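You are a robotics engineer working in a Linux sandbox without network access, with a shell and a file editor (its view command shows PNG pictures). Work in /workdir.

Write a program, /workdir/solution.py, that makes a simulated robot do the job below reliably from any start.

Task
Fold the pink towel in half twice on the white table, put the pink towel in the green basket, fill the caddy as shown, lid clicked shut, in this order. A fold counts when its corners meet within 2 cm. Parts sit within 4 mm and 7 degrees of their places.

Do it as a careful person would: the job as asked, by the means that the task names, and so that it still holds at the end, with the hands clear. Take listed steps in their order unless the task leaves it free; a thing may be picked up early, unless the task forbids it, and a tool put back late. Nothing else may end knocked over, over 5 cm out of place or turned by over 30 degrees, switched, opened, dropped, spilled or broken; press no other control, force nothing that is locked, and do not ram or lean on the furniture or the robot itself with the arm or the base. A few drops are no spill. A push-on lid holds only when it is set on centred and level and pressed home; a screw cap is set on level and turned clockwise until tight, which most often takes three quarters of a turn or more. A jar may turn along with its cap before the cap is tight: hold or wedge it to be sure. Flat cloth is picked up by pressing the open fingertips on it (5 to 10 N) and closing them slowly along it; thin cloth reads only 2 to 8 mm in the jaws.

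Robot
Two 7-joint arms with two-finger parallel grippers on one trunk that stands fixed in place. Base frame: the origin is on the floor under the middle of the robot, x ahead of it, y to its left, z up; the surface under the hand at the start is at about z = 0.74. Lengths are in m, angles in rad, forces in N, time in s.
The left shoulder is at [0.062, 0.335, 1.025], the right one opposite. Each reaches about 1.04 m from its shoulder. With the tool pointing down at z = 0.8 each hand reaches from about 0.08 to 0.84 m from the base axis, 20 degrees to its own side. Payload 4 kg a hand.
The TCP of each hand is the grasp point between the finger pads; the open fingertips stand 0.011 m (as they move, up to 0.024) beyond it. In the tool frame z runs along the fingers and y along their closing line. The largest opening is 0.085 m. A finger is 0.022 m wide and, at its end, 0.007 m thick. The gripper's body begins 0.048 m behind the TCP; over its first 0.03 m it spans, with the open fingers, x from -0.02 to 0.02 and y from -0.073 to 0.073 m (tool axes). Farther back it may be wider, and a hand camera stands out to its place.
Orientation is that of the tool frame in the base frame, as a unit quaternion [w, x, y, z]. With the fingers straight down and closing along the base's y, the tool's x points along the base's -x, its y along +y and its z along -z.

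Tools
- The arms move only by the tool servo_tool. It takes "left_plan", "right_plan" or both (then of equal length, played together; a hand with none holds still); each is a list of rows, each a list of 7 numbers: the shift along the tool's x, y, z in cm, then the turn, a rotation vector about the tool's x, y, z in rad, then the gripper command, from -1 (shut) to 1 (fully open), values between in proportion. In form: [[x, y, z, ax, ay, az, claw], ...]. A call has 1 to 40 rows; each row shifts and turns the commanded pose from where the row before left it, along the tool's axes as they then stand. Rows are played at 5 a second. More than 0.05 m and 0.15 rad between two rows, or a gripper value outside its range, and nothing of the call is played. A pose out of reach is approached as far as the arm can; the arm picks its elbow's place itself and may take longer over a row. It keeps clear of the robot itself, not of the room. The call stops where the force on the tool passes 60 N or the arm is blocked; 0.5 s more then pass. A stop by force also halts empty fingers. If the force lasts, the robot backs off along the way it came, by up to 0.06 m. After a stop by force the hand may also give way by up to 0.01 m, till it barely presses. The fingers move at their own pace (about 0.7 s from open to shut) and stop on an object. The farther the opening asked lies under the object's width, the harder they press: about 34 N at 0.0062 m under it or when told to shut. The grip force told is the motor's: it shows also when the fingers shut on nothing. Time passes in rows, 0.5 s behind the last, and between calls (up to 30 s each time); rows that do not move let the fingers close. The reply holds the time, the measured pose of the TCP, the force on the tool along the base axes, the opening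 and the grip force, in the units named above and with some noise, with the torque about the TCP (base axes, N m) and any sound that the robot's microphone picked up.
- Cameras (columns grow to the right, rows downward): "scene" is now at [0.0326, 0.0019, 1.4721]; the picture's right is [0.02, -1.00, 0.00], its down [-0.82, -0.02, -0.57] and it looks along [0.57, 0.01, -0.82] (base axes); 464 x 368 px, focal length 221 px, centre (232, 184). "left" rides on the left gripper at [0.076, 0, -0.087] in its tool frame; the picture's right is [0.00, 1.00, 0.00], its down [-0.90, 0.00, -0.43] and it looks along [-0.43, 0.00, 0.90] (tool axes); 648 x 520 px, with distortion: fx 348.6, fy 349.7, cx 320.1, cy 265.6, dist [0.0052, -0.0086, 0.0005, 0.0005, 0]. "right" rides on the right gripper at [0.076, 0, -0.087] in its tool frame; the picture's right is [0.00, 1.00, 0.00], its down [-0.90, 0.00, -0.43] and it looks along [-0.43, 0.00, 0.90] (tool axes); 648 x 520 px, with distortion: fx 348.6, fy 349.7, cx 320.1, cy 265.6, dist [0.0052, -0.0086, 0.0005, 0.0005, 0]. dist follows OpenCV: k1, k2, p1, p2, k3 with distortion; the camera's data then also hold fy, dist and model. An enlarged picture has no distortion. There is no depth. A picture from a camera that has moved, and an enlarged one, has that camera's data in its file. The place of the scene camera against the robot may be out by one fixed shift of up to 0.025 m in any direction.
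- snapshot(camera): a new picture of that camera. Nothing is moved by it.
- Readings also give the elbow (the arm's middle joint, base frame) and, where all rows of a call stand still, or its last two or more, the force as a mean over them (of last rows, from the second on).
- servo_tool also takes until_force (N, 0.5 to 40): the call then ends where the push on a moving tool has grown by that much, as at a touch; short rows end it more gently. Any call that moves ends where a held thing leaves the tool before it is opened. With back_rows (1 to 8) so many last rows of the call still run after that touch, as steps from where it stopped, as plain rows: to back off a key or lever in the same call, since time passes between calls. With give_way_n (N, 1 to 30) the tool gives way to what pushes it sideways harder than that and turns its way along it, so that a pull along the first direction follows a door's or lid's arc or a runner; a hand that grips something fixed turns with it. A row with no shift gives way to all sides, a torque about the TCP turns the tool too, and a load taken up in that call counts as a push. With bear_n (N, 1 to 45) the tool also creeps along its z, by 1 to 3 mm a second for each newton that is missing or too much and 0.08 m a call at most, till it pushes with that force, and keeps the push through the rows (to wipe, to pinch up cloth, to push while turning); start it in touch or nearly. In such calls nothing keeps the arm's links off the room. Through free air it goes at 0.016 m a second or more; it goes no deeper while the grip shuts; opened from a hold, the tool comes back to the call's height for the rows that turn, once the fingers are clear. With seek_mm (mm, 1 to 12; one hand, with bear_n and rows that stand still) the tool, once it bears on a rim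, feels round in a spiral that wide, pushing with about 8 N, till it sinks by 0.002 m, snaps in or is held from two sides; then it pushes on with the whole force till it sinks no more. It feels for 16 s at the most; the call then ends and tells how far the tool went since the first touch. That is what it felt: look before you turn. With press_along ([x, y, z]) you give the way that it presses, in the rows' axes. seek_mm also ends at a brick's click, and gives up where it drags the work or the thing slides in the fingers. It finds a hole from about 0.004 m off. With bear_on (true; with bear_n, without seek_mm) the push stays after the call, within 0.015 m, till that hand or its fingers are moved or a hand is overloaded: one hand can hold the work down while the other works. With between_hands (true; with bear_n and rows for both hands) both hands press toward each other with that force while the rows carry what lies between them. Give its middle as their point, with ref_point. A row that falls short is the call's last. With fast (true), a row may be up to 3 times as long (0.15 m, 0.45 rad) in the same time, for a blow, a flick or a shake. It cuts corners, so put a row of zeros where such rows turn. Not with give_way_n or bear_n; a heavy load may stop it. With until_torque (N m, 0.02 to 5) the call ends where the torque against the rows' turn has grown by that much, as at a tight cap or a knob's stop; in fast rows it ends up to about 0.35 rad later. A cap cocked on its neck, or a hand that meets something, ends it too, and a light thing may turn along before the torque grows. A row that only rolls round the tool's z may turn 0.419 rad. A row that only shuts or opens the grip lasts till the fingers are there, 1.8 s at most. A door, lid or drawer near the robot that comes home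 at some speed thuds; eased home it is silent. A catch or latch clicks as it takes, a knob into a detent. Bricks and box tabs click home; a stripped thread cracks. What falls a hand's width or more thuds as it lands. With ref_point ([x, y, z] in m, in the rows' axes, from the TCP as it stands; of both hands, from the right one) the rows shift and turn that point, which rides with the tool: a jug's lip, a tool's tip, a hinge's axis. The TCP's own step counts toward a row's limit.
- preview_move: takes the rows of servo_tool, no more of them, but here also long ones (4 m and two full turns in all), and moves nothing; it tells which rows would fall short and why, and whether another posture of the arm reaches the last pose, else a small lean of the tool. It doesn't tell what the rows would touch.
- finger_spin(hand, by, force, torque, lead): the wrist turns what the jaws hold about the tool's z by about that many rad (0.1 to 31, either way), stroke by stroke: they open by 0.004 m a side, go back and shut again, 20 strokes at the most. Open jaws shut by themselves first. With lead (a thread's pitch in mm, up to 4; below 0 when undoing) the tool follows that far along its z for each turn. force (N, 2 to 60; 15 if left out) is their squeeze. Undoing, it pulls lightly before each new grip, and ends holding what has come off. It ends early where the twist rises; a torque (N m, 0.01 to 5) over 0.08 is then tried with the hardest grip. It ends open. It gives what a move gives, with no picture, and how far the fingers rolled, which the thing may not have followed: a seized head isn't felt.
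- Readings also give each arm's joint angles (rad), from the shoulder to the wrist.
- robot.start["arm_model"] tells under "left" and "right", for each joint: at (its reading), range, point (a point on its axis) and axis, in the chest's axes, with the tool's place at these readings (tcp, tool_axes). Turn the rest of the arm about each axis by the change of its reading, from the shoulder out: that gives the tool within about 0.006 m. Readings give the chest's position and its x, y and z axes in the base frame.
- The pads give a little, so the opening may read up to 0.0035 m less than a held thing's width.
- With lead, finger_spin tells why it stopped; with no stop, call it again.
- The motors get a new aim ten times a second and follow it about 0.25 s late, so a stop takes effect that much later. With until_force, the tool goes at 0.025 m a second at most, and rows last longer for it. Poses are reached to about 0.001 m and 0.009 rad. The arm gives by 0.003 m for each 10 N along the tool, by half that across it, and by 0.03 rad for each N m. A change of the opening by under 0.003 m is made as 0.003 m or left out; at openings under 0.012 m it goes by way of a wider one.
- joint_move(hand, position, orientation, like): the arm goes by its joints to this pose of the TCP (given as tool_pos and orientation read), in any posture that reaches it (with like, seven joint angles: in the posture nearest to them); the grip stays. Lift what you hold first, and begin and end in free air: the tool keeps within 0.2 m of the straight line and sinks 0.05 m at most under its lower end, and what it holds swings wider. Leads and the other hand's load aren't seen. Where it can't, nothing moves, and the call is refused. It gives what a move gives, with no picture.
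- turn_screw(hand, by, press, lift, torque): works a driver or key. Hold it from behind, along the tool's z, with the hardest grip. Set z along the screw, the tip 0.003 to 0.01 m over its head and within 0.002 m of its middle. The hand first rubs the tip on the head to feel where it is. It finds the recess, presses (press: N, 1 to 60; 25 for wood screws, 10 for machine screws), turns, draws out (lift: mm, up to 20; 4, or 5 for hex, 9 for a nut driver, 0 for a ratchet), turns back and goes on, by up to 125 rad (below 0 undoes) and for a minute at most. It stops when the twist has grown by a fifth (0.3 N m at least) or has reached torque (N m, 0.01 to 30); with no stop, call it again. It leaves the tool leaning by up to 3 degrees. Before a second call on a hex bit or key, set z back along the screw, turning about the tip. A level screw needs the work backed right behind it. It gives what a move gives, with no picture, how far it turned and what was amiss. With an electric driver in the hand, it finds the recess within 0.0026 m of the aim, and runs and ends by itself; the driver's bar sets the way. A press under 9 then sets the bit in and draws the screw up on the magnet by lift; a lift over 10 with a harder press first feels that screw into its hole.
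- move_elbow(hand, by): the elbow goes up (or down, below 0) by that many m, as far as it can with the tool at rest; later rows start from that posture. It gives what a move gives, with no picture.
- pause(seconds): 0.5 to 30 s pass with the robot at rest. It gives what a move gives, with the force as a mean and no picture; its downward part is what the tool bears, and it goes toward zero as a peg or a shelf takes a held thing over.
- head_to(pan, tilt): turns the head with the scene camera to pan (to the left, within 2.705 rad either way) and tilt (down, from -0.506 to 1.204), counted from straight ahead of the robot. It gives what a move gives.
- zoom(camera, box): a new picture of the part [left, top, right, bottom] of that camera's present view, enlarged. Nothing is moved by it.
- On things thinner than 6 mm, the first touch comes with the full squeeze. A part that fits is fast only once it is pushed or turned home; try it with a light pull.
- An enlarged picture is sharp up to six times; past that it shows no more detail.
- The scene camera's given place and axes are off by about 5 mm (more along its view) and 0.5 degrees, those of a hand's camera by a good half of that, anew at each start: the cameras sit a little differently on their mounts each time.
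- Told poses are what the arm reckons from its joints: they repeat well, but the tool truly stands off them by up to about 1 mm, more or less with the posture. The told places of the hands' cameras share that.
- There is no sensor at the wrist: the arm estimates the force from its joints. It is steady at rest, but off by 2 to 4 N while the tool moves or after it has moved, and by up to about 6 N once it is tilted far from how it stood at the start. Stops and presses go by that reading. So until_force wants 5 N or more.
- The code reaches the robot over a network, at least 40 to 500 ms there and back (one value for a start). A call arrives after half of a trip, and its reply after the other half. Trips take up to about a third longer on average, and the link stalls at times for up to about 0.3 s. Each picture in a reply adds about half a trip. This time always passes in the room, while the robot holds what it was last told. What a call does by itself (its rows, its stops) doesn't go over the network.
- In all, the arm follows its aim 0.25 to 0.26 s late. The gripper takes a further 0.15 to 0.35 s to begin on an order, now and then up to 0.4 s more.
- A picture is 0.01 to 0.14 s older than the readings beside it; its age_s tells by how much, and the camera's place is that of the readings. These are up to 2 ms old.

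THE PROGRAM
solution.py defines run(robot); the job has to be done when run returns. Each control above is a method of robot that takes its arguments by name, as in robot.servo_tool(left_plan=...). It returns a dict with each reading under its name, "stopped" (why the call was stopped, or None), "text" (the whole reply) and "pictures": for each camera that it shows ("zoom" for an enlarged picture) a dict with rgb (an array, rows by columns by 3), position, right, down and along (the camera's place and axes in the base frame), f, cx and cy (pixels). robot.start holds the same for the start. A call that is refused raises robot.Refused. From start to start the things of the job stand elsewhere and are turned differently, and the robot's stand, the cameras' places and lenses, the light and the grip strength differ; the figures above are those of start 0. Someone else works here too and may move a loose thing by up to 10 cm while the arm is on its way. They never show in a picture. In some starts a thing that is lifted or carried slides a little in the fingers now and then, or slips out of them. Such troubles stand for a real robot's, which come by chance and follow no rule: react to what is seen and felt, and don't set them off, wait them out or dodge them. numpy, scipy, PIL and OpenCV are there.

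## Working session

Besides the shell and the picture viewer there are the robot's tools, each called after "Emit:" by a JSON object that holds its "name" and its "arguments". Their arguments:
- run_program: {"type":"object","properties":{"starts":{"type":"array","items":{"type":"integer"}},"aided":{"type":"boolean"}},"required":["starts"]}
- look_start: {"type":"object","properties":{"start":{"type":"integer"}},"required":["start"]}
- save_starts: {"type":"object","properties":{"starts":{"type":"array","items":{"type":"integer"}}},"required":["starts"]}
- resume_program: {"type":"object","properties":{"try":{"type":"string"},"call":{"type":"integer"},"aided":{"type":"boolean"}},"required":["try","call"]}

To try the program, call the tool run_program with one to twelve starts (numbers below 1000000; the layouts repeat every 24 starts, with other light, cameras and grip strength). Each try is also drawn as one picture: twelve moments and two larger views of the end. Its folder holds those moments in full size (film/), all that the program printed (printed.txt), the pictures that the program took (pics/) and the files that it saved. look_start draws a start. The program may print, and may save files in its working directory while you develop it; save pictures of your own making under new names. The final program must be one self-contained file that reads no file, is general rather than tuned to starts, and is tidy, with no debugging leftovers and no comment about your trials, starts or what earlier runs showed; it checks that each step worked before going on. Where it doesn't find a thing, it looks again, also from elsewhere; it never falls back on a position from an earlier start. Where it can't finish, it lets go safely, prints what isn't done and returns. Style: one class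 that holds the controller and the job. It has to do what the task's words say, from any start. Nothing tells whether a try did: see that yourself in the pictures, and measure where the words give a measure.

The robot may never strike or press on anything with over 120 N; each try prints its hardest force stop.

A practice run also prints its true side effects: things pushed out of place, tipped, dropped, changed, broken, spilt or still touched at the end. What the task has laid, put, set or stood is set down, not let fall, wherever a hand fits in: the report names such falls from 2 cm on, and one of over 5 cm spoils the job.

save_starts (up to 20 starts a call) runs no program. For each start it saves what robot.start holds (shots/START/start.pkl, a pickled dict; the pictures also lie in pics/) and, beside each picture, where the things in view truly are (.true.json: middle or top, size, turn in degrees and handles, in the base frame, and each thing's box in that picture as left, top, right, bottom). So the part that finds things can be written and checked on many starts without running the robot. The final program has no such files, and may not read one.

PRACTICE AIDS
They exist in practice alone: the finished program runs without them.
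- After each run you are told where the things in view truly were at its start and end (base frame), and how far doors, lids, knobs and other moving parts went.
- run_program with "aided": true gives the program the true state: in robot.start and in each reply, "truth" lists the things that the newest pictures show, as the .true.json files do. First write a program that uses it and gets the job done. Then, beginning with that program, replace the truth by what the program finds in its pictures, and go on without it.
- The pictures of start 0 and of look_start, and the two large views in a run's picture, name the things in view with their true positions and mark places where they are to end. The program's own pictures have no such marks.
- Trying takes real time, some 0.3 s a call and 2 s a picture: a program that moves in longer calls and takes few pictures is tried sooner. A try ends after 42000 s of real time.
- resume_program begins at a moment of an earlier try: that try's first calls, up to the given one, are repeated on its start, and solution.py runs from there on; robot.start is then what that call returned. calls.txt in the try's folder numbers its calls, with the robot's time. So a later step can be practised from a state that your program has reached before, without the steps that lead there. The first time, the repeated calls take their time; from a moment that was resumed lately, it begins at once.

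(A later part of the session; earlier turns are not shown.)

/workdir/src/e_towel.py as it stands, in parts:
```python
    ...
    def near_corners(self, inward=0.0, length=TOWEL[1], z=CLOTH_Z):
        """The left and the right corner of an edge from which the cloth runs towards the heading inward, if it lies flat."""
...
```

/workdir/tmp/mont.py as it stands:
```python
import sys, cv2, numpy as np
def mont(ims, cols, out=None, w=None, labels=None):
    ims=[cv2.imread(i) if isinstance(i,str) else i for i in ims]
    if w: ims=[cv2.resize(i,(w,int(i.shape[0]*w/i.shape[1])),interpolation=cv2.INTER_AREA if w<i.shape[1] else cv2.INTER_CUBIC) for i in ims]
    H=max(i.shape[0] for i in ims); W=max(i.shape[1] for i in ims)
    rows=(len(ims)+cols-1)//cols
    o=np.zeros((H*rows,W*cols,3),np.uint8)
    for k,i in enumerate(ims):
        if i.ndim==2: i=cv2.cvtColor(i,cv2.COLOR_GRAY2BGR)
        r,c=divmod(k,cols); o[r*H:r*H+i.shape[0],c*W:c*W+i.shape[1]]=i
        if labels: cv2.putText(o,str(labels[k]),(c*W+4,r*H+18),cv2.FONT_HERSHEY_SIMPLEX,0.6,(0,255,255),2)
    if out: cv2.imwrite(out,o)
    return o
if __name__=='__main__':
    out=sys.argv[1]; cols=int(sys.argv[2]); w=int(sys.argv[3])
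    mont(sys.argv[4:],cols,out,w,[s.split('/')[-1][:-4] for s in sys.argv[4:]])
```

View /workdir/tmp/m.png

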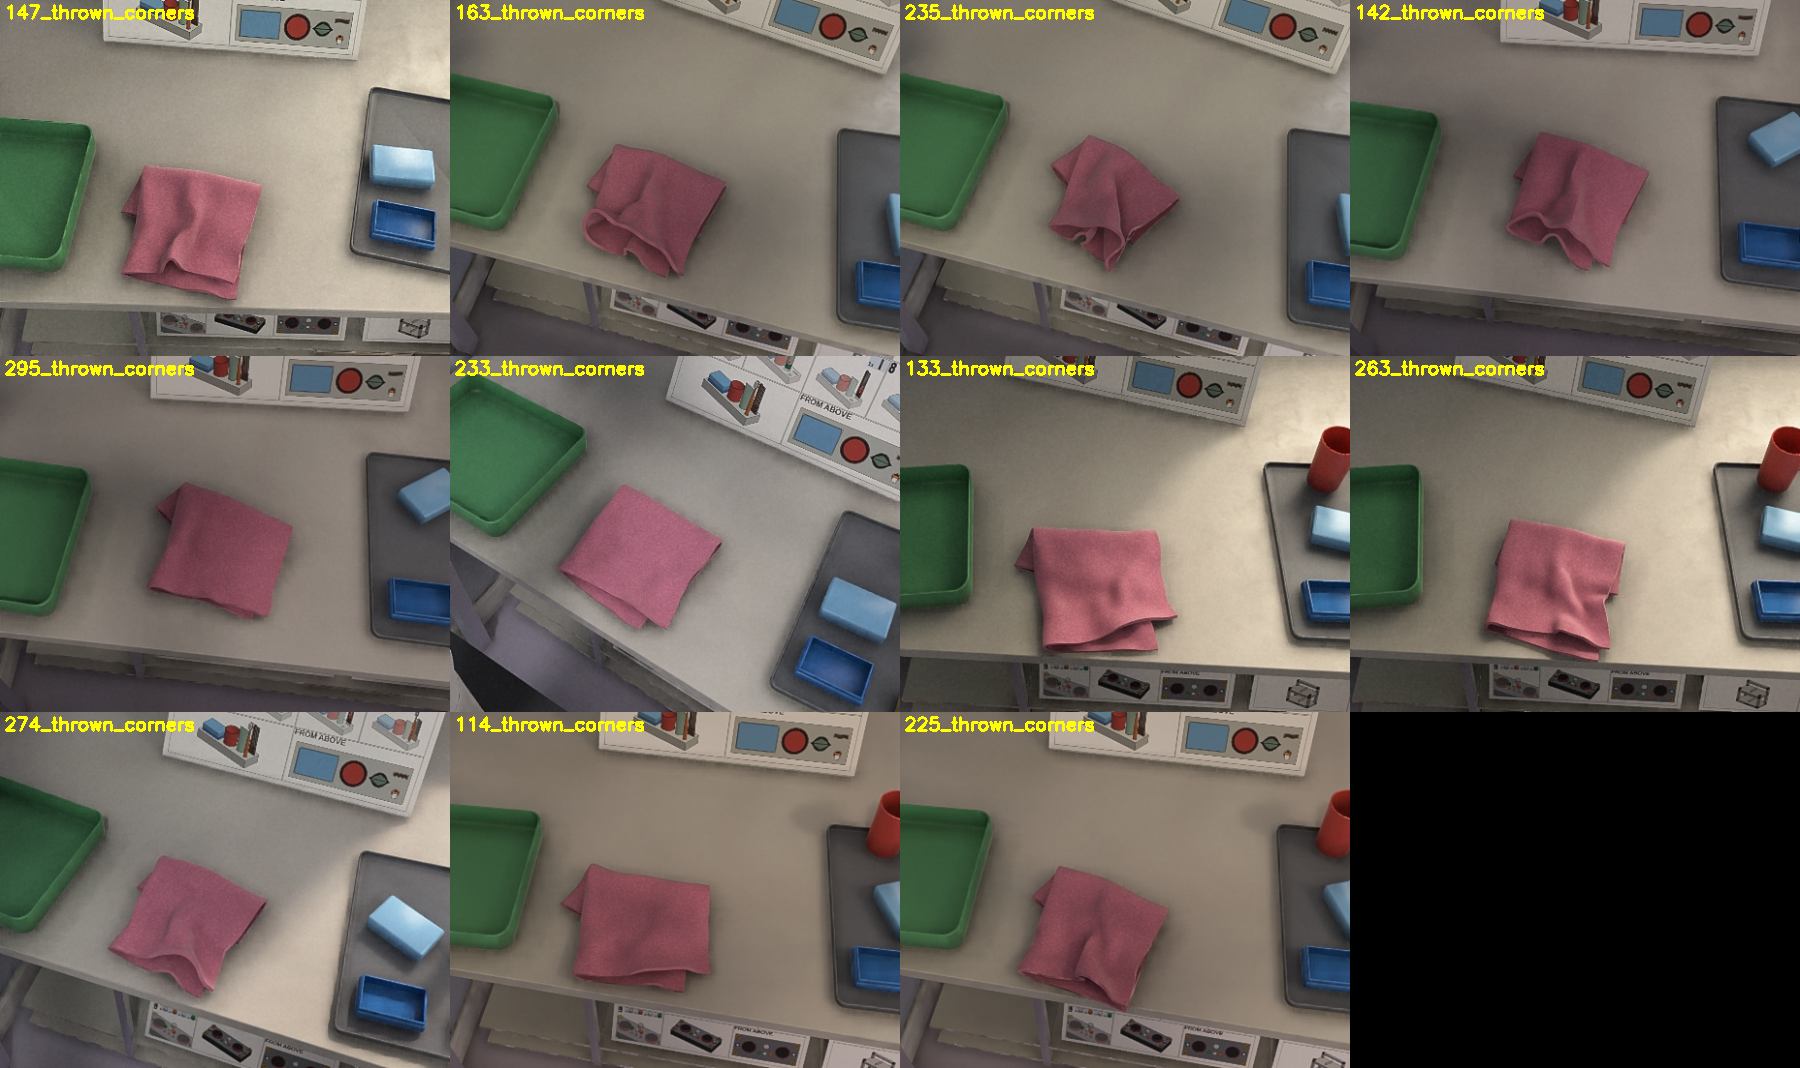

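```bash
cd /workdir && ls runs/054_start{0,12,17,21,3,6}/my/*check2.png runs/054_start{0,12,17,21,3,6}/my/*corner_view.png | sort | tr '\n' ' '; python3 tmp/mont.py tmp/m.png 6 330 $(for s in 0 12 17 21 3 6; do ls runs/054_start$s/my/*check2.png | sed -n 1p; done; for s in 0 12 17 21 3 6; do ls runs/054_start$s/my/*corner_view.png | sed -n 1p; done;  for s in 0 12 17 21 3 6; do ls runs/054_start$s/my/*check2.png | sed -n 2p; done; for s in 0 12 21 3 6; do ls runs/054_start$s/my/*check2.png | sed -n 3p; done)
```

```text
runs/054_start0/my/185_check2.png runs/054_start0/my/188_corner_view.png runs/054_start0/my/192_check2.png runs/054_start0/my/204_check2.png runs/054_start0/my/208_corner_view.png runs/054_start0/my/212_corner_view.png runs/054_start0/my/216_check2.png runs/054_start12/my/164_check2.png runs/054_start12/my/167_corner_view.png runs/054_start12/my/171_check2.png runs/054_start12/my/183_check2.png runs/054_start12/my/187_corner_view.png runs/054_start12/my/191_check2.png runs/054_start17/my/263_check2.png runs/054_start17/my/266_corner_view.png runs/054_start17/my/270_corner_view.png runs/054_start17/my/274_check2.png runs/054_start21/my/293_check2.png runs/054_start21/my/296_corner_view.png runs/054_start21/my/300_check2.png runs/054_start21/my/312_check2.png runs/054_start21/my/316_corner_view.png runs/054_start21/my/320_check2.png runs/054_start3/my/304_check2.png runs/054_start3/my/307_corner_view.png runs/054_start3/my/311_check2.png runs/054_start3/my/323_check2.png runs/054_start3/my/327_corner_view.png runs/054_start3/my/331_check2.png runs/054_start6/my/255_check2.png runs/054_start6/my/258_corner_view.png runs/054_start6/my/262_check2.png runs/054_start6/my/274_check2.png runs/054_start6/my/278_corner_view.png runs/054_start6/my/282_corner_view.png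 runs/054_start6/my/286_check2.png 
```

View /workdir/tmp/m.png

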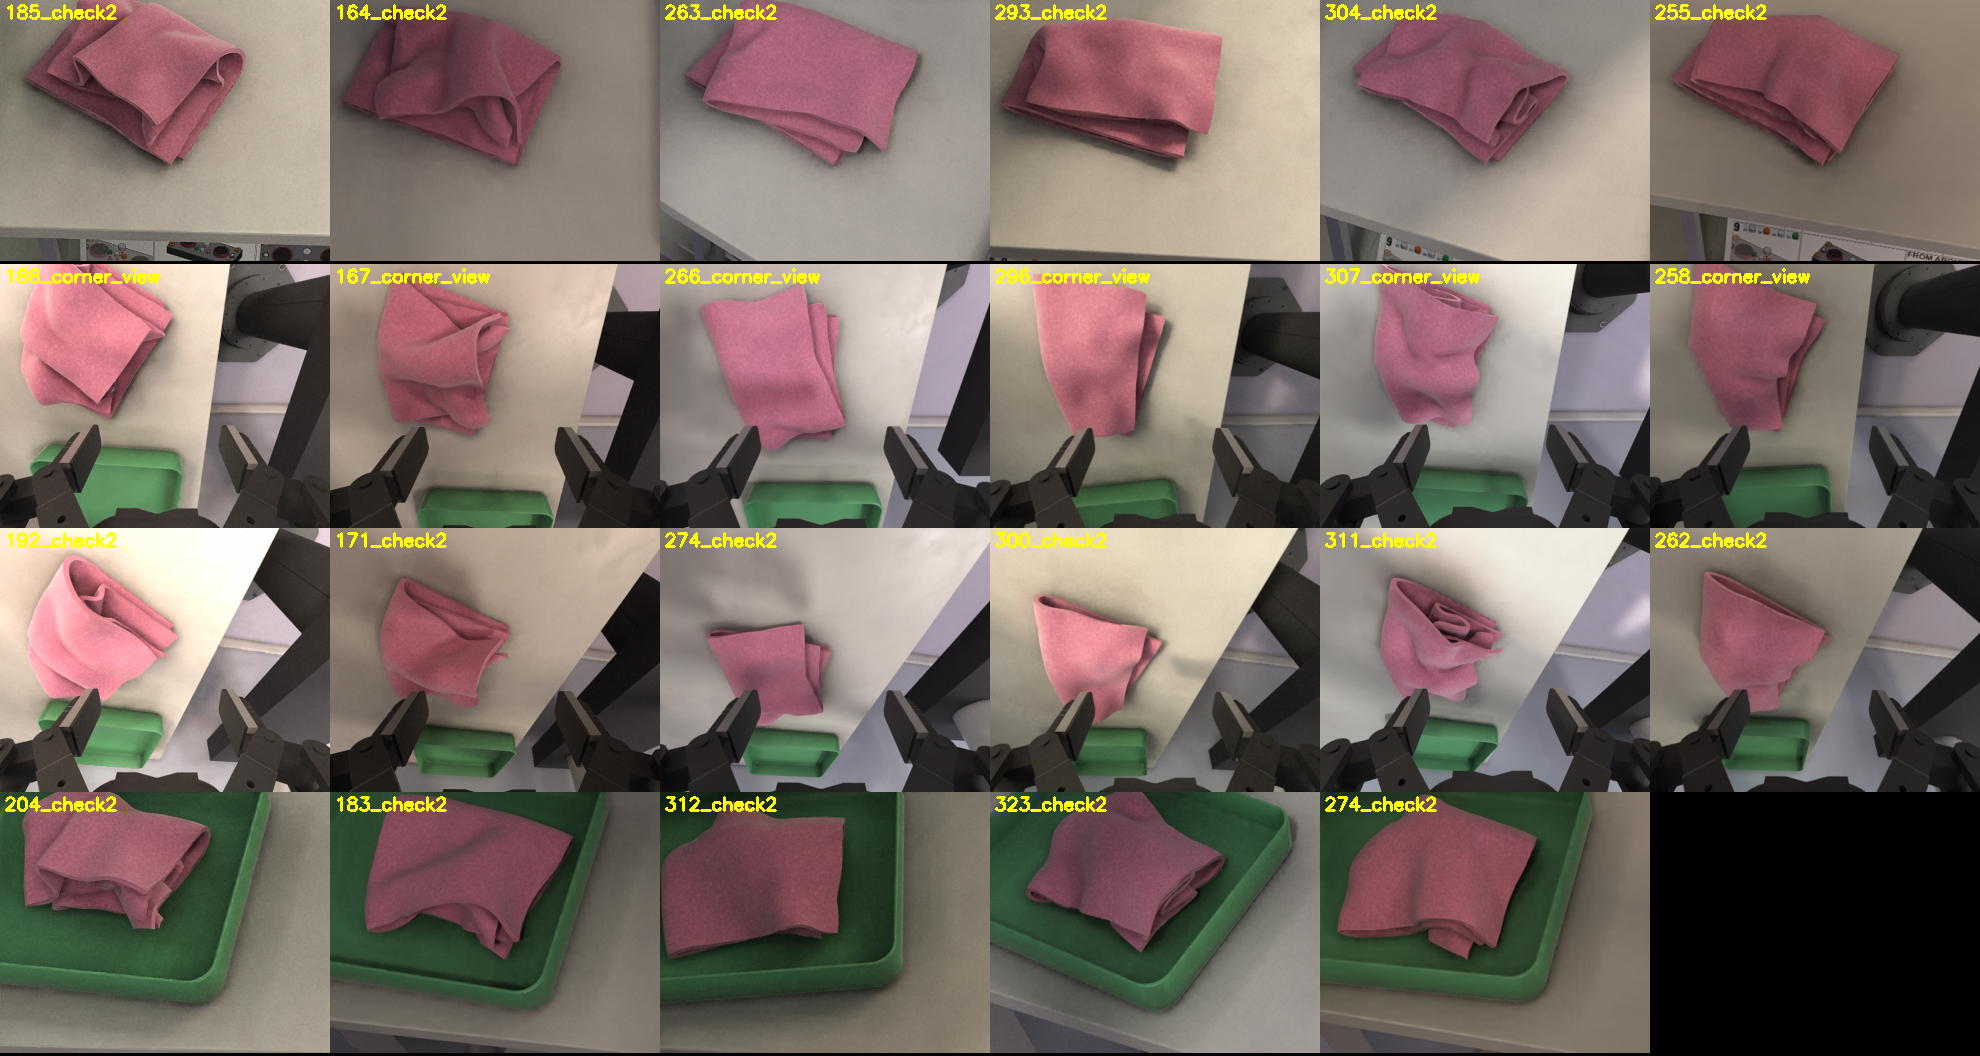

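```bash
cd /workdir && python3 - <<'E'
import cv2,glob,numpy as np
L=[('0',172),('12',152),('17',None),('21',280),('3',291),('6',242)]
ims=[]
for s,n in L:
    f=sorted(glob.glob(f'runs/054_start{s}/my/*near_corners.png'))
    f=[x for x in f if n is None or int(x.split('/')[-1][:3])<=n][-1]
    im=cv2.imread(f); print(f,im.shape)
    h,w=im.shape[:2]
    c=im[int(h*.25):int(h*.95),int(w*.15):int(w*.85)]
    c=cv2.resize(c,(620,500)); cv2.putText(c,s,(5,25),0,1,(0,255,255),2); ims.append(c)
cv2.imwrite('tmp/m.png',np.vstack([np.hstack(ims[:3]),np.hstack(ims[3:])]))
E
grep -n "GRABS" -A12 src/b2_things.py | head -40; grep -n "FLAP_\|FOLD_\|THROW\|HELD_GAP\|CLOTH_Z\|LANE_M\|TOWEL" src/b2_things.py
```

```text
runs/054_start0/my/172_near_corners.png (368, 464, 3)
runs/054_start12/my/152_near_corners.png (368, 464, 3)
runs/054_start17/my/250_near_corners.png (368, 464, 3)
runs/054_start21/my/280_near_corners.png (368, 464, 3)
runs/054_start3/my/291_near_corners.png (368, 464, 3)
runs/054_start6/my/242_near_corners.png (368, 464, 3)
103:GRABS = {name: SimpleNamespace(**{**ACROSS, **values}) for name, values in {
104-    "first": {"bite": 0.02, "width": 0.045, "depth": 0.7405, "leans": {"left": 0.0}},
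105-    "top": {"bite": 0.04, "width": 0.036, "depth": 0.744, "force": 6, "ceiling": 0.82, "ease": 0.002,
106-            "gaps": (0.0013, 0.0062), "leans": {"left": 0.0}},
107-    "single": {"bite": 0.016, "width": 0.058},
108-    "double": {"bite": 0.021, "width": 0.07, "level": 0.747, "gaps": (0.0052, 0.03), "leans": {"left": 0.0, "right": 0.3}},
109-    "flap": {"bite": 0.022, "width": 0.07, "gaps": (0.0052, 0.03), "leans": {"left": 0.1, "right": 0.2}},
110-    "stack": {"bite": 0.028, "width": 0.084, "level": 0.752}}.items()}
111-LANE_MARGINS = (0.042, 0.022)
112-HELD_GAP = 0.0013
113-FOLD_INSET = 0.015
114-FOLD_SKEW = 0.01
115-FOLD_SLACK = 0.014
93:CLOTH_Z = 0.744
94:TOWEL = np.array([0.34, 0.255])
101:ACROSS = {"depth": 0.738, "force": 14, "ceiling": 0.77, "ease": 0.0, "level": CLOTH_Z, "gaps": (0.0013, 0.03),
111:LANE_MARGINS = (0.042, 0.022)
112:HELD_GAP = 0.0013
113:FOLD_INSET = 0.015
114:FOLD_SKEW = 0.01
115:FOLD_SLACK = 0.014
117:THROW_YAW = 1.13
118:FLAP_INSET = (0.009, 0.015)
120:FLAP_LEAD = 0.008
```

View /workdir/tmp/m.png

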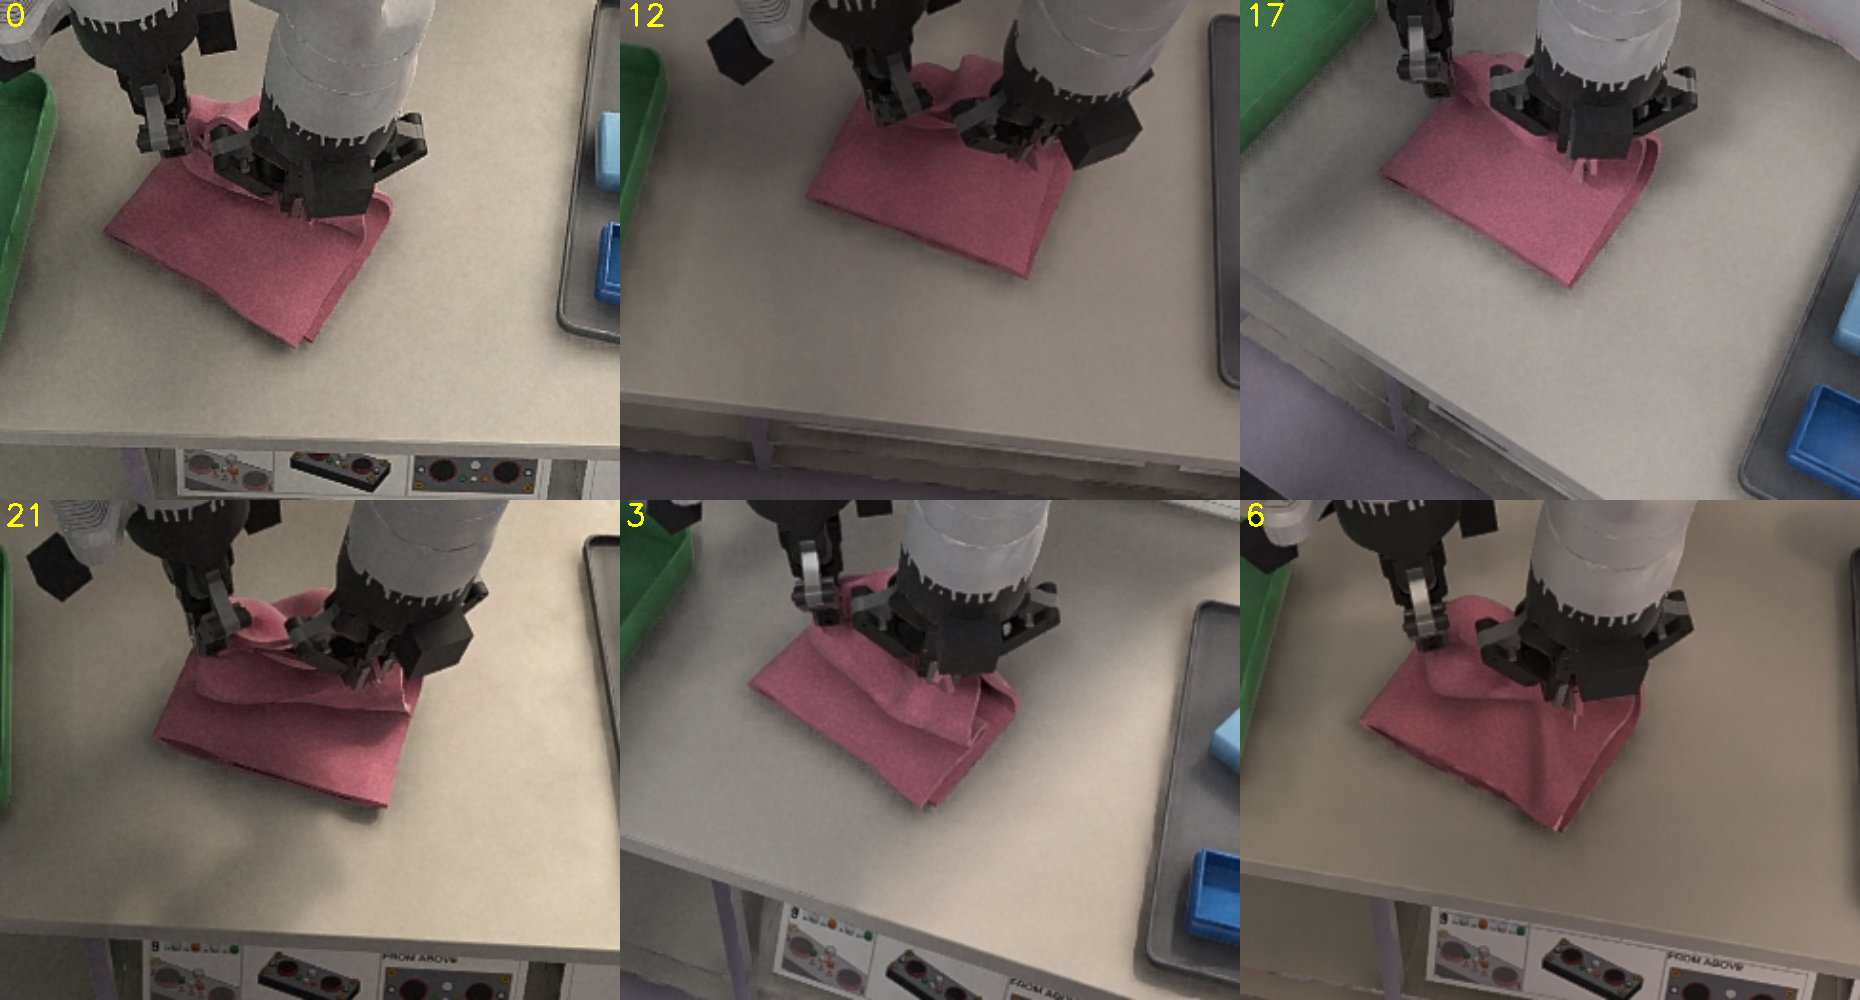

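```bash
cd /workdir && cat tmp/f1.py | head -40; cat dev/tw.py; sed -n 1,87p dev/dbg.py; sed -n 93,122p src/b2_things.py
```

```text
import glob,pickle,numpy as np,math,sys,os
from scipy.spatial.transform import Rotation as Ro
def moves(d):
    out=[]; f=open(d+'/moves.pkl','rb')
    while True:
        try: out.append(pickle.load(f))
        except EOFError: return out
def tip(r,h):
    w,x,y,z=r[h+'_orientation']; return np.array(r[h+'_tool_pos'])+0.024*Ro.from_quat([x,y,z,w]).as_matrix()[:,2]
def T(f):
    d=pickle.load(open(f,'rb')); t=[x for x in d[1] or [] if x['name']=='pink towel']
    return (np.array(t[0]['own_corners']) if t else None),d[2]
for run in sys.argv[1:]:
    for f in sorted(glob.glob(f'/workdir/runs/{run}_*/my/*folded_shape.pkl')):
        c,_=T(f); d=os.path.dirname(os.path.dirname(f)); n=int(f.split('/')[-1][:3])
        if c is None: continue
        o=np.argsort(-c[:,1]); l=sorted(o[:2],key=lambda i:c[i,2]); pair={0:1,1:0,2:3,3:2}
        ids=[l[0],l[1],pair[l[1]],pair[l[0]]]; c=c[ids]
        if math.dist(c[0],c[3])<0.2: continue
        P=[p for p in sorted(glob.glob(d+'/my/*near*.pkl')) if int(p.split('/')[-1][:3])<n]
        if not P: continue
        h,poses=T(P[-1]); h=h[ids]; m=int(P[-1].split('/')[-1][:3])
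        r=[x for x in moves(d) if x[0]>m][0][4]
        a=(c[0]-c[3])[:2]; a/=np.linalg.norm(a); R=np.array([[a[1],-a[0]],[a[0],a[1]]])
        F=lambda v:'%4d%4d'%tuple((R@v[:2]*1000).round())
        tp={k:poses[k][0]+0.024*poses[k][1][:,2] for k in poses}
        print(run,'%3s@%03d'%(d.split('start')[1],n),'held D',F(h[1]-tp['left']),'C',F(h[2]-tp['right']),'| low moved',F(c[0]-h[0]),F(c[3]-h[3]),'| hand-low',F(tip(r,'left')-c[0]),F(tip(r,'right')-c[3]),'| D-A',F(c[1]-c[0]),'C-B',F(c[2]-c[3]),'z %d %d'%(1000*(c[1,2]-.743),1000*(c[2,2]-.743)),'yaw %.2f'%math.atan2(-a[0],a[1]),'gap %.1f %.1f'%(1000*r['left_opening'],1000*r['right_opening']))
def K(s): return np.array(s.known['pink towel']['own_corners'])
def name_corners(s):
    c=K(s); o=np.argsort(-c[:,1]); l=sorted(o[:2],key=lambda i:c[i,2]); pair={0:1,1:0,2:3,3:2}
    s.ids=[l[0],l[1],pair[l[1]],pair[l[0]]]
def spread(c): return max(math.dist(a[:2],b[:2]) for a in c for b in c)
def report(s,tag):
    c=K(s)[s.ids]
    if tag=='fold1': s.log('##',tag,'D-A',((c[1]-c[0])*1000).round(),'C-B',((c[2]-c[3])*1000).round(),'AB %.0f'%(1000*math.dist(c[0],c[3])))
    else: s.log('##',tag,'A',c[0],'D C B',*[((x-c[0])*1000).round() for x in c[1:]],'spread %.0f'%(1000*spread(c)))
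    return c
RUN=int(os.getcwd().split('/')[-1].split('_')[0]) if os.getcwd().split('/')[-1][:3].isdigit() else 0
def state9(s):
    s.lane=SimpleNamespace(left=.2035,right=-.205,front=.395,middle=np.array([.545,.0335])); s.basket=(np.array([.505,.336]),np.array([.218,.247]),.07); s.scene_shift=np.array([.003,.006])
def framed(s,tag,inward):
    c=K(s)[s.ids]; R=turn([0,0,-inward])[:2,:2]
    s.log('##',tag,'A',c[0],'(in,left) D C B',*[(np.append(R@(x-c[0])[:2],x[2]-c[0][2])*1000).round() for x in c[1:]],'spread %.0f'%(1000*spread(c)))
def _tc(s):
    r=Dev._tc(s); framed(s,'thrown',heading(r['right'].inward)-math.pi/4); return r
Dev._tc=Dev.thrown_corners; Dev.thrown_corners=_tc
def finish(s):
    corner=s.second_fold(); inward=heading(corner.inward)-math.pi/4
    s.park('right'); s.corner_view(corner); framed(s,'fold2',inward); s.park('left'); s.overview(corner.tip+0.06*corner.inward,0.13)
    s.log('## lower seen - A',(corner.tip-K(s)[s.ids][0][:2])*1000); return corner
def stow(s,corner):
    corner=s.check_corners(corner,0.02); corner=s.put_in_basket(corner); s.corner_view(corner); framed(s,'basket',heading(corner.inward)-math.pi/4)
    s.look('left',at(s.basket[0],0.76),0.3,0.0)


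import os, time, pickle, sys, traceback
LAYOUTS=np.array([[0.473, 0.22, 0.521, -0.319], [0.479, 0.34, 0.529, -0.356], [0.424, 0.423, 0.453, -0.273], [0.515, 0.506, 0.549, -0.132], [0.473, 0.264, 0.532, -0.273], [0.392, 0.378, 0.427, -0.282], [0.507, 0.388, 0.559, -0.274], [0.416, 0.31, 0.47, -0.32], [0.522, 0.251, 0.573, -0.357], [0.505, 0.333, 0.561, -0.355], [0.456, 0.418, 0.503, -0.248], [0.463, 0.36, 0.52, -0.316], [0.409, 0.326, 0.462, -0.325], [0.516, 0.428, 0.586, -0.244], [0.489, 0.419, 0.509, -0.261], [0.416, 0.336, 0.494, -0.355], [0.527, 0.295, 0.544, -0.336], [0.41, 0.602, 0.479, -0.041], [0.526, 0.603, 0.554, 0.016], [0.451, 0.39, 0.517, -0.307], [0.462, 0.342, 0.523, -0.31], [0.527, 0.315, 0.56, -0.353], [0.53, 0.296, 0.573, -0.362], [0.386, 0.478, 0.422, -0.144]])

NAMES={'dish':'blue soap dish','soap':'yellow soap','lid':'soap dish lid','mug':'red tooth mug','tube':'toothpaste tube','comb':'wooden comb','brush':'orange toothbrush','caddy':'wash caddy'}
HT={'dish':.0195,'soap':.027,'lid':.023,'mug':.088,'tube':.124,'comb':.15,'brush':.178,'caddy':.036}
def fmt(v):
    if isinstance(v,SimpleNamespace): return '<'+' '.join(k+'='+fmt(x) for k,x in vars(v).items() if k in('tip','angle','flaw','inward','space','neighbour'))+'>'
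    if isinstance(v,dict): return '{'+' '.join('%s:%s'%(k,fmt(x)) for k,x in list(v.items())[:4])+'}' if 'rgb' not in v else 'pic'
    if isinstance(v,(list,tuple)): return '('+' '.join(fmt(x) for x in v[:5])+')'
    if isinstance(v,np.ndarray): return '['+' '.join('%.4g'%round(x,4) for x in v.ravel())+']' if v.size<=6 else 'A'
    if isinstance(v,float): return '%.4g'%v
    return 'f' if callable(v) else str(v)
class Dev(Job):
    def __init__(s,robot):
        s.t0=time.time(); s.calls=0; s.logf=open('log.txt','w'); s.depth=0; s.known={}; s.state=dict(robot.start)
        if 'scene' not in robot.start.get('pictures',{}): robot.start['pictures']=robot.snapshot(camera='scene')['pictures']; s.calls=1
        super().__init__(robot); s.note(robot.start)
        for h in HANDS:
            if s.state[h+'_opening']<0.083: s.opening[h]=0. if s.state[h+'_gripper_force']>3 else s.state[h+'_opening']
        try:
            v=[*s.known['green basket']['centre'][:2],*s.known['grey toiletries tray']['centre'][:2]]; s.layout=int(np.argmin(np.linalg.norm(LAYOUTS-v,axis=1)))
        except KeyError: s.layout=-1
    def note(s,r):
        for t in r.get('truth') or []:
            if 'centre' in t: s.known[t['name']]={**t,'call':s.calls}
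    def log(s,*a):
        print('[%d %.0fs r%.0f]'%(s.calls,s.state['time'],time.time()-s.t0),' '*s.depth,*[fmt(x) for x in a],file=s.logf,flush=True)
    def T(s,key):
        t=s.known.get(NAMES.get(key,key)); return t if t and t['call']>=s.calls-1 else None
    def err(s,key,pose):
        t=s.T(key)
        if t is None or pose is None: return 'n/a'
        c=placed(pose,[0,-0.0025*(key=='brush'),HT[key]/2])
        return 'err%s yaw%.0f tilt%.1f/%d'%(fmt(((c-t['centre'])*1000).round(1)),math.degrees(wrap(heading(pose[1][:,0])-math.radians(t['yaw']),math.pi)),math.degrees(math.acos(min(pose[1][2,2],1))),t['tilt'])
    def call(s,name,**k):
        s.calls+=1; r=super().call(name,**k); s.note(r)
        if name in ('snapshot','zoom'):
            f=sys._getframe(1)
            while f.f_code.co_name in('picture','look','overview','wrapped','<listcomp>','<dictcomp>','see_towel'): f=f.f_back
            p=r['pictures']['zoom' if name=='zoom' else k['camera']]; os.makedirs('my',exist_ok=True); n='my/%03d_%s'%(s.calls,f.f_code.co_name)
            cv2.imwrite(n+'.png',p['rgb'][:,:,::-1]); pickle.dump(({a:v for a,v in p.items() if a!='rgb'},r.get('truth'),{h:s.pose(h) for h in HANDS},k['camera']),open(n+'.pkl','wb'))
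            t=s.T('pink towel')
            if t and not s.filled and s.caddy is None and t['call']==s.calls: s.log('TOWEL',' '.join(fmt(np.array(c)) for c in t['own_corners']),'open',t.get('lies_open'),'top',t.get('top_z'),'SPREAD',max(math.dist(a[:2],b[:2]) for a in t['own_corners'] for b in t['own_corners']))
        else:
            with open('moves.pkl','ab') as f: pickle.dump((s.calls,name,k,None,{a:b for a,b in r.items() if a not in ('pictures','truth')}),f)
        extra=[l for l in r['text'].split('\n') if not l.startswith(('left_','right_','chest','head','time','taken','left joints allow','right joints allow','stops so far','hardest press')) and 'cx and cy' not in l]
        if extra: s.log('>',name,' | '.join(e[:110] for e in extra))
        return r
    def snap(s,tag=None):
        if s.lane is not None: s.overview(s.lane.middle,0.3)
def traced(name,after=None):
    f=getattr(Job,name)
    def wrapped(s,*a,**k):
        if not after: s.log(name,*[x for x in a if not isinstance(x,tuple)])
        s.depth+=1
        try: r=f(s,*a,**k)
        except Exception as e: s.depth-=1; s.log('!!',name,repr(e)); raise
        s.depth-=1
        if after: s.log(name,*after(s,r,*a,**k))
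        return r
    setattr(Dev,name,wrapped)
for n in 'survey clear_lane set_aside move_caddy pick insert press_lid fill lift_towel opposite_corner lift_by hang_anew spread_out hang_and_lay first_fold throw_over second_fold put_in_basket slide_basket hands_free let_go'.split(): traced(n)
traced('find_basket',lambda s,r,*a:(s.basket,s.T('green basket') and s.T('green basket')['centre']))
traced('mark_lane',lambda s,r:(s.lane.left,s.lane.right,s.lane.front,s.lane.middle))
traced('find_parts',lambda s,r,*a:('missing',r,'; '.join(k+' '+s.err(k,p) for k,p in s.loose.items())))
traced('seen',lambda s,r,key,*a:(key,s.err(key,r)))
traced('best_grip',lambda s,r,key:(key,r))
traced('close_in',lambda s,r,key,a:(key,a,'->',r,s.tips('right')))
traced('still_there',lambda s,r,key,p,b:(key,r,s.err(key,p)))
traced('measure_caddy',lambda s,r:(s.err('caddy',s.caddy),s.mount['right']*1000))
traced('in_hand',lambda s,r,key,h:(key,'held',r[0][0],'same' if r[0] is h else '','gap',s.gap('right'),s.err(key,composed(s.pose('right'),r[0])),'| caddy',s.err('caddy',s.caddy),'| foot',composed(s.pose('right'),r[0])[0][2]-TABLE_Z))
traced('check_seat',lambda s,r,key,b:(key,s.err(key,seated(PARTS[key],s.caddy))))
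traced('take_corners',lambda s,r,c,*a,**k:('gaps',[s.gap(h) for h in c],'bite',[s.bite[h] for h in c],'shift',s.scene_shift))
traced('seen_anew',lambda s,r,h,c,z:(h,c.tip,'->',r))
traced('gather',lambda s,r,hands,w:([s.gap(h) for h in hands],[s.tips(h) for h in hands]))
traced('carry',lambda s,r,w,*a:([s.gap(h) for h in w[0]],[s.tips(h) for h in w[0]]))
traced('near_corners',lambda s,r,*a:(r,))
traced('trail',lambda s,r,l:(l,'true',np.sort(np.linalg.norm(np.array(s.known['pink towel']['own_corners'])-s.tips('left'),axis=1)).round(3)))
traced('upper_corner',lambda s,r:(r,))
traced('folded_shape',lambda s,r,*a:([c.tip for c in r.values()],))
traced('thrown_corners',lambda s,r:(r,))
traced('check_corners',lambda s,r,*a:(r,))
def guarded(s,f):
    try: f()
    except Exception as e: s.log('END',traceback.format_exc()); print('END',repr(e))
CLOTH_Z = 0.744
TOWEL = np.array([0.34, 0.255])
CADDY = np.array([0.248, 0.078, 0.036])
CADDY_EDGES = caddy_edges()

# Ways to take a corner of the towel: how far from its tip, with what opening and how leant the fingers come down,
# how deep and how hard, the height under which they have to get, how far they then ease off, the height at which its
# outline lies, and the range of the gap between the shut fingers.
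ACROSS = {"depth": 0.738, "force": 14, "ceiling": 0.77, "ease": 0.0, "level": CLOTH_Z, "gaps": (0.0013, 0.03),
          "leans": {"left": 0.15, "right": 0.15}}
GRABS = {name: SimpleNamespace(**{**ACROSS, **values}) for name, values in {
    "first": {"bite": 0.02, "width": 0.045, "depth": 0.7405, "leans": {"left": 0.0}},
    "top": {"bite": 0.04, "width": 0.036, "depth": 0.744, "force": 6, "ceiling": 0.82, "ease": 0.002,
            "gaps": (0.0013, 0.0062), "leans": {"left": 0.0}},
    "single": {"bite": 0.016, "width": 0.058},
    "double": {"bite": 0.021, "width": 0.07, "level": 0.747, "gaps": (0.0052, 0.03), "leans": {"left": 0.0, "right": 0.3}},
    "flap": {"bite": 0.022, "width": 0.07, "gaps": (0.0052, 0.03), "leans": {"left": 0.1, "right": 0.2}},
    "stack": {"bite": 0.028, "width": 0.084, "level": 0.752}}.items()}
LANE_MARGINS = (0.042, 0.022)
HELD_GAP = 0.0013
FOLD_INSET = 0.015
FOLD_SKEW = 0.01
FOLD_SLACK = 0.014
FOLDED_LENGTH = 0.168
THROW_YAW = 1.13
FLAP_INSET = (0.009, 0.015)
HANGING_LENGTH = 0.405
FLAP_LEAD = 0.008
```

```bash
cd /workdir && for s in 0 12 17 21 3 6; do echo == $s; awk '/## thrown/{p=1} p{print} /## basket/{p=0}' runs/054_start$s/log.txt | grep -vE 'TOWEL|find_basket|near_corners' | cut -c1-190 | grep -E 'thrown|gather|take_corners|carry|fold2|basket|check_c' | head -22; done
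```

```text
== 0
[147 381s r2904]   ## thrown A [0.408 -0.032 0.743] (in,left) D C B [-12 5 0] [-78 -16 3] [-62 -7 9] spread 79
[153 403s r3015]    gather (0.0048 0.0077) ([0.3658 0.1055 0.7412] [0.3489 0.0055 0.7417])
[161 436s r3324]    gather (0.0041 0.0067) ([0.3706 0.1013 0.7413] [0.3514 0.0072 0.7418])
[168 463s r3526]    gather (0.0065 0.0072) ([0.3706 0.0979 0.7413] [0.3571 0.0087 0.7417])
[168 463s r3526]   take_corners gaps (0.0065 0.0072) bite (0.03 0.03) shift [-0.0212 0.0021]
[169 465s r3554]   carry (0.0065 0.0072) ([0.4832 0.073 0.8239] [0.4695 -0.0145 0.8235])
[171 468s r3581]   carry (0.0048 0.0072) ([0.4959 0.0838 0.8044] [0.4512 -0.0019 0.8045])
[173 470s r3608]   carry (0.0048 0.0072) ([0.4654 0.1045 0.7745] [0.4207 0.0161 0.7742])
[185 499s r3719]  ## fold2 A [0.386 -0.01 0.743] (in,left) D C B [-13 5 5] [-16 25 22] [-1 28 33] spread 30
[188 505s r3731]  check_corners <tip=[0.3773 -0.0017] inward=[0.9753 0.2209]>
[192 511s r3744]  put_in_basket <tip=[0.3773 -0.0017] inward=[0.9753 0.2209]>
[198 531s r3850]    gather (0.0084) ([0.4083 0.0055 0.7419])
[198 531s r3850]   take_corners gaps (0.0084) bite (0.028) shift [-0.0212 0.0021]
[199 539s r3924]   carry (0.0079) ([0.4256 0.2572 0.754])
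[204 549s r3973]  ## basket A [0.41 0.248 0.778] (in,left) D C B [-5 1 5] [-1 9 9] [16 8 24] spread 23
== 12
[142 354s r2866]   ## thrown A [0.383 -0.078 0.743] (in,left) D C B [-2 3 6] [-84 17 2] [-66 -6 1] spread 86
[148 376s r2987]    gather (0.0076 0.0068) ([0.3668 0.0589 0.7416] [0.3412 -0.0264 0.7424])
[148 376s r2987]   take_corners gaps (0.0076 0.0068) bite (0.022 0.022) shift [0.0012 -0.0029]
[149 378s r3036]   carry (0.0072 0.0068) ([0.4752 0.0231 0.8215] [0.4502 -0.0619 0.8218])
[151 380s r3055]   carry (0.0072 0.0068) ([0.4603 0.0317 0.805] [0.4426 -0.0617 0.8058])
[153 382s r3081]   carry (0.0072 0.0068) ([0.4277 0.041 0.7738] [0.4105 -0.0538 0.7738])
[164 408s r3208]  ## fold2 A [0.377 -0.076 0.743] (in,left) D C B [-2 4 7] [-3 14 33] [8 3 25] spread 15
[167 414s r3219]  check_corners <tip=[0.3782 -0.0777] inward=[0.8861 0.4635]>
[171 420s r3232]  put_in_basket <tip=[0.3782 -0.0777] inward=[0.8861 0.4635]>
[177 439s r3394]    gather (0.0076) ([0.4063 -0.0634 0.7434])
[177 439s r3394]   take_corners gaps (0.0076) bite (0.028) shift [0.0012 -0.0029]
[178 447s r3554]   carry (0.0068) ([0.3644 0.2694 0.7537])
[183 457s r3613]  ## basket A [0.336 0.252 0.747] (in,left) D C B [9 -5 11] [-3 5 29] [11 -10 16] spread 21
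[295 735s r5511]   ## thrown A [0.377 -0.034 0.743] (in,left) D C B [-5 3 3] [-48 -29 3] [-39 -45 2] spread 60
[301 758s r5597]    gather (0.0032 0.0068) ([0.3604 0.0699 0.7412] [0.3478 -0.0374 0.7429])
[308 789s r5893]    gather (0.0044 0.008) ([0.3643 0.0647 0.7413] [0.351 -0.0352 0.7433])
[315 817s r6107]    gather (0.006 0.008) ([0.3656 0.0633 0.7413] [0.3554 -0.0335 0.7443])
[315 817s r6107]   take_corners gaps (0.006 0.008) bite (0.03 0.03) shift [0.0013 -0.003]
[316 819s r6133]   carry (0.006 0.008) ([0.48 0.0443 0.8224] [0.4685 -0.0519 0.8198])
[318 821s r6154]   carry (0.0064 0.008) ([0.5229 0.029 0.8045] [0.5055 -0.0728 0.8047])
== 17
[233 588s r4949]   ## thrown A [0.384 0.218 0.743] (in,left) D C B [-2 1 6] [-90 -1 6] [-65 -27 4] spread 90
[239 618s r5131]    gather (0.0039 0.0081) ([0.3262 0.3621 0.7414] [0.3282 0.2497 0.7453])
[246 638s r5294]    gather (0.0076 0.0084) ([0.3283 0.3578 0.7419] [0.3319 0.2514 0.7452])
[246 638s r5294]   take_corners gaps (0.0076 0.0084) bite (0.026 0.026) shift [0.0057 -0.0066]
[247 640s r5321]   carry (0.0073 0.0084) ([0.443 0.3518 0.8209] [0.4455 0.2454 0.82])
[249 641s r5334]   carry (0.0073 0.0084) ([0.436 0.3622 0.8048] [0.4433 0.2521 0.8067])
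[251 643s r5352]   carry (0.0076 0.0084) ([0.4008 0.3629 0.7737] [0.4076 0.2516 0.7758])
[263 672s r5471]  ## fold2 A [0.38 0.218 0.743] (in,left) D C B [-2 2 5] [14 -11 17] [36 -27 2] spread 48
[270 681s r5491]  check_corners <tip=[0.3807 0.1779] inward=[0.6004 0.7997]>
== 21
[263 698s r5271]   ## thrown A [0.467 -0.076 0.744] (in,left) D C B [-3 -4 6] [-100 -11 3] [-81 -19 7] spread 101
[269 720s r5350]    gather (0.0044 0.008) ([0.4145 0.0713 0.7413] [0.3918 -0.0297 0.7425])
[276 742s r5527]    gather (0.0063 0.0071) ([0.4172 0.0689 0.7414] [0.3952 -0.0301 0.7425])
[276 742s r5527]   take_corners gaps (0.0063 0.0071) bite (0.026 0.026) shift [-0.0156 0.0087]
[277 745s r5553]   carry (0.0063 0.0071) ([0.5293 0.0386 0.8229] [0.5057 -0.058 0.8222])
[279 747s r5571]   carry (0.0063 0.0071) ([0.5453 0.0497 0.8044] [0.5247 -0.0524 0.8052])
[281 749s r5596]   carry (0.0063 0.0076) ([0.514 0.0596 0.7749] [0.4918 -0.0442 0.7752])
[293 778s r5718]  ## fold2 A [0.461 -0.071 0.746] (in,left) D C B [-2 -4 5] [30 -15 7] [22 -20 12] spread 34
[296 784s r5730]  check_corners <tip=[0.4518 -0.0891] inward=[0.8449 0.5349]>
[300 791s r5745]  put_in_basket <tip=[0.4518 -0.0891] inward=[0.8449 0.5349]>
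[306 816s r5898]    gather (0.0071) ([0.4793 -0.072 0.7419])
[306 816s r5898]   take_corners gaps (0.0071) bite (0.028) shift [-0.0156 0.0087]
[307 824s r5969]   carry (0.0067) ([0.4878 0.2498 0.7541])
[312 834s r6010]  ## basket A [0.476 0.255 0.748] (in,left) D C B [-7 -8 12] [13 -14 11] [-4 -20 11] spread 21
== 3
[274 734s r5898]   ## thrown A [0.478 0.123 0.743] (in,left) D C B [-11 4 3] [-98 -2 3] [-83 -13 9] spread 98
[280 757s r5974]    gather (0.0043 0.0088) ([0.4179 0.2628 0.7413] [0.4063 0.1666 0.7422])
[287 779s r6121]    gather (0.0076 0.0084) ([0.421 0.2579 0.7424] [0.41 0.1715 0.7436])
[287 779s r6121]   take_corners gaps (0.0076 0.0084) bite (0.026 0.026) shift [-0.009 0.0002]
[288 781s r6155]   carry (0.0076 0.008) ([0.5347 0.239 0.8202] [0.5239 0.1511 0.8213])
[290 783s r6177]   carry (0.0076 0.008) ([0.5437 0.2381 0.8046] [0.52 0.1503 0.8062])
[292 785s r6216]   carry (0.0076 0.008) ([0.5115 0.2519 0.774] [0.4868 0.1629 0.7754])
[304 818s r6412]  ## fold2 A [0.458 0.132 0.743] (in,left) D C B [-11 5 6] [2 8 15] [-9 5 34] spread 13
[307 823s r6424]  check_corners <tip=[0.4509 0.1351] inward=[0.8801 0.4748]>
[311 829s r6439]  put_in_basket <tip=[0.4509 0.1351] inward=[0.8801 0.4748]>
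[317 849s r6588]    gather (0.0088) ([0.4803 0.1505 0.7421])
[317 849s r6588]   take_corners gaps (0.0088) bite (0.028) shift [-0.009 0.0002]
[318 857s r6704]   carry (0.008) ([0.4659 0.4477 0.7568])
[323 867s r6769]  ## basket A [0.443 0.443 0.75] (in,left) D C B [-5 -4 7] [0 -10 21] [1 -15 30] spread 15
== 6
[225 548s r4612]   ## thrown A [0.434 0.034 0.743] (in,left) D C B [-9 -1 3] [-70 -24 -2] [-66 -22 7] spread 74
[231 573s r4778]    gather (0.0048 0.008) ([0.3965 0.1564 0.7417] [0.3802 0.055 0.7421])
[238 595s r4958]    gather (0.0092 0.0088) ([0.401 0.1512 0.742] [0.3841 0.0581 0.7422])
[238 595s r4958]   take_corners gaps (0.0092 0.0088) bite (0.026 0.026) shift [-0.021 -0.0071]
[239 597s r4993]   carry (0.0092 0.0088) ([0.5129 0.1273 0.8221] [0.4962 0.0345 0.8223])
[241 599s r5013]   carry (0.0092 0.0088) ([0.5203 0.1398 0.8047] [0.4907 0.0439 0.8059])
[243 600s r5037]   carry (0.0092 0.0088) ([0.4879 0.1539 0.7744] [0.4574 0.0576 0.7747])
[255 630s r5164]  ## fold2 A [0.426 0.034 0.743] (in,left) D C B [-8 1 7] [7 1 13] [6 -7 14] spread 16
[258 634s r5176]  check_corners <tip=[0.4246 0.0289] inward=[0.9106 0.4134]>
[262 640s r5190]  put_in_basket <tip=[0.4246 0.0289] inward=[0.9106 0.4134]>
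[268 659s r5262]    gather (0.012) ([0.4541 0.0425 0.7423])
[268 659s r5262]   take_corners gaps (0.012) bite (0.028) shift [-0.021 -0.0071]
[269 667s r5340]   carry (0.0112) ([0.4669 0.3276 0.7534])
[274 678s r5397]  ## basket A [0.442 0.331 0.747] (in,left) D C B [-12 -5 10] [3 -14 9] [3 -23 6] spread 24
```

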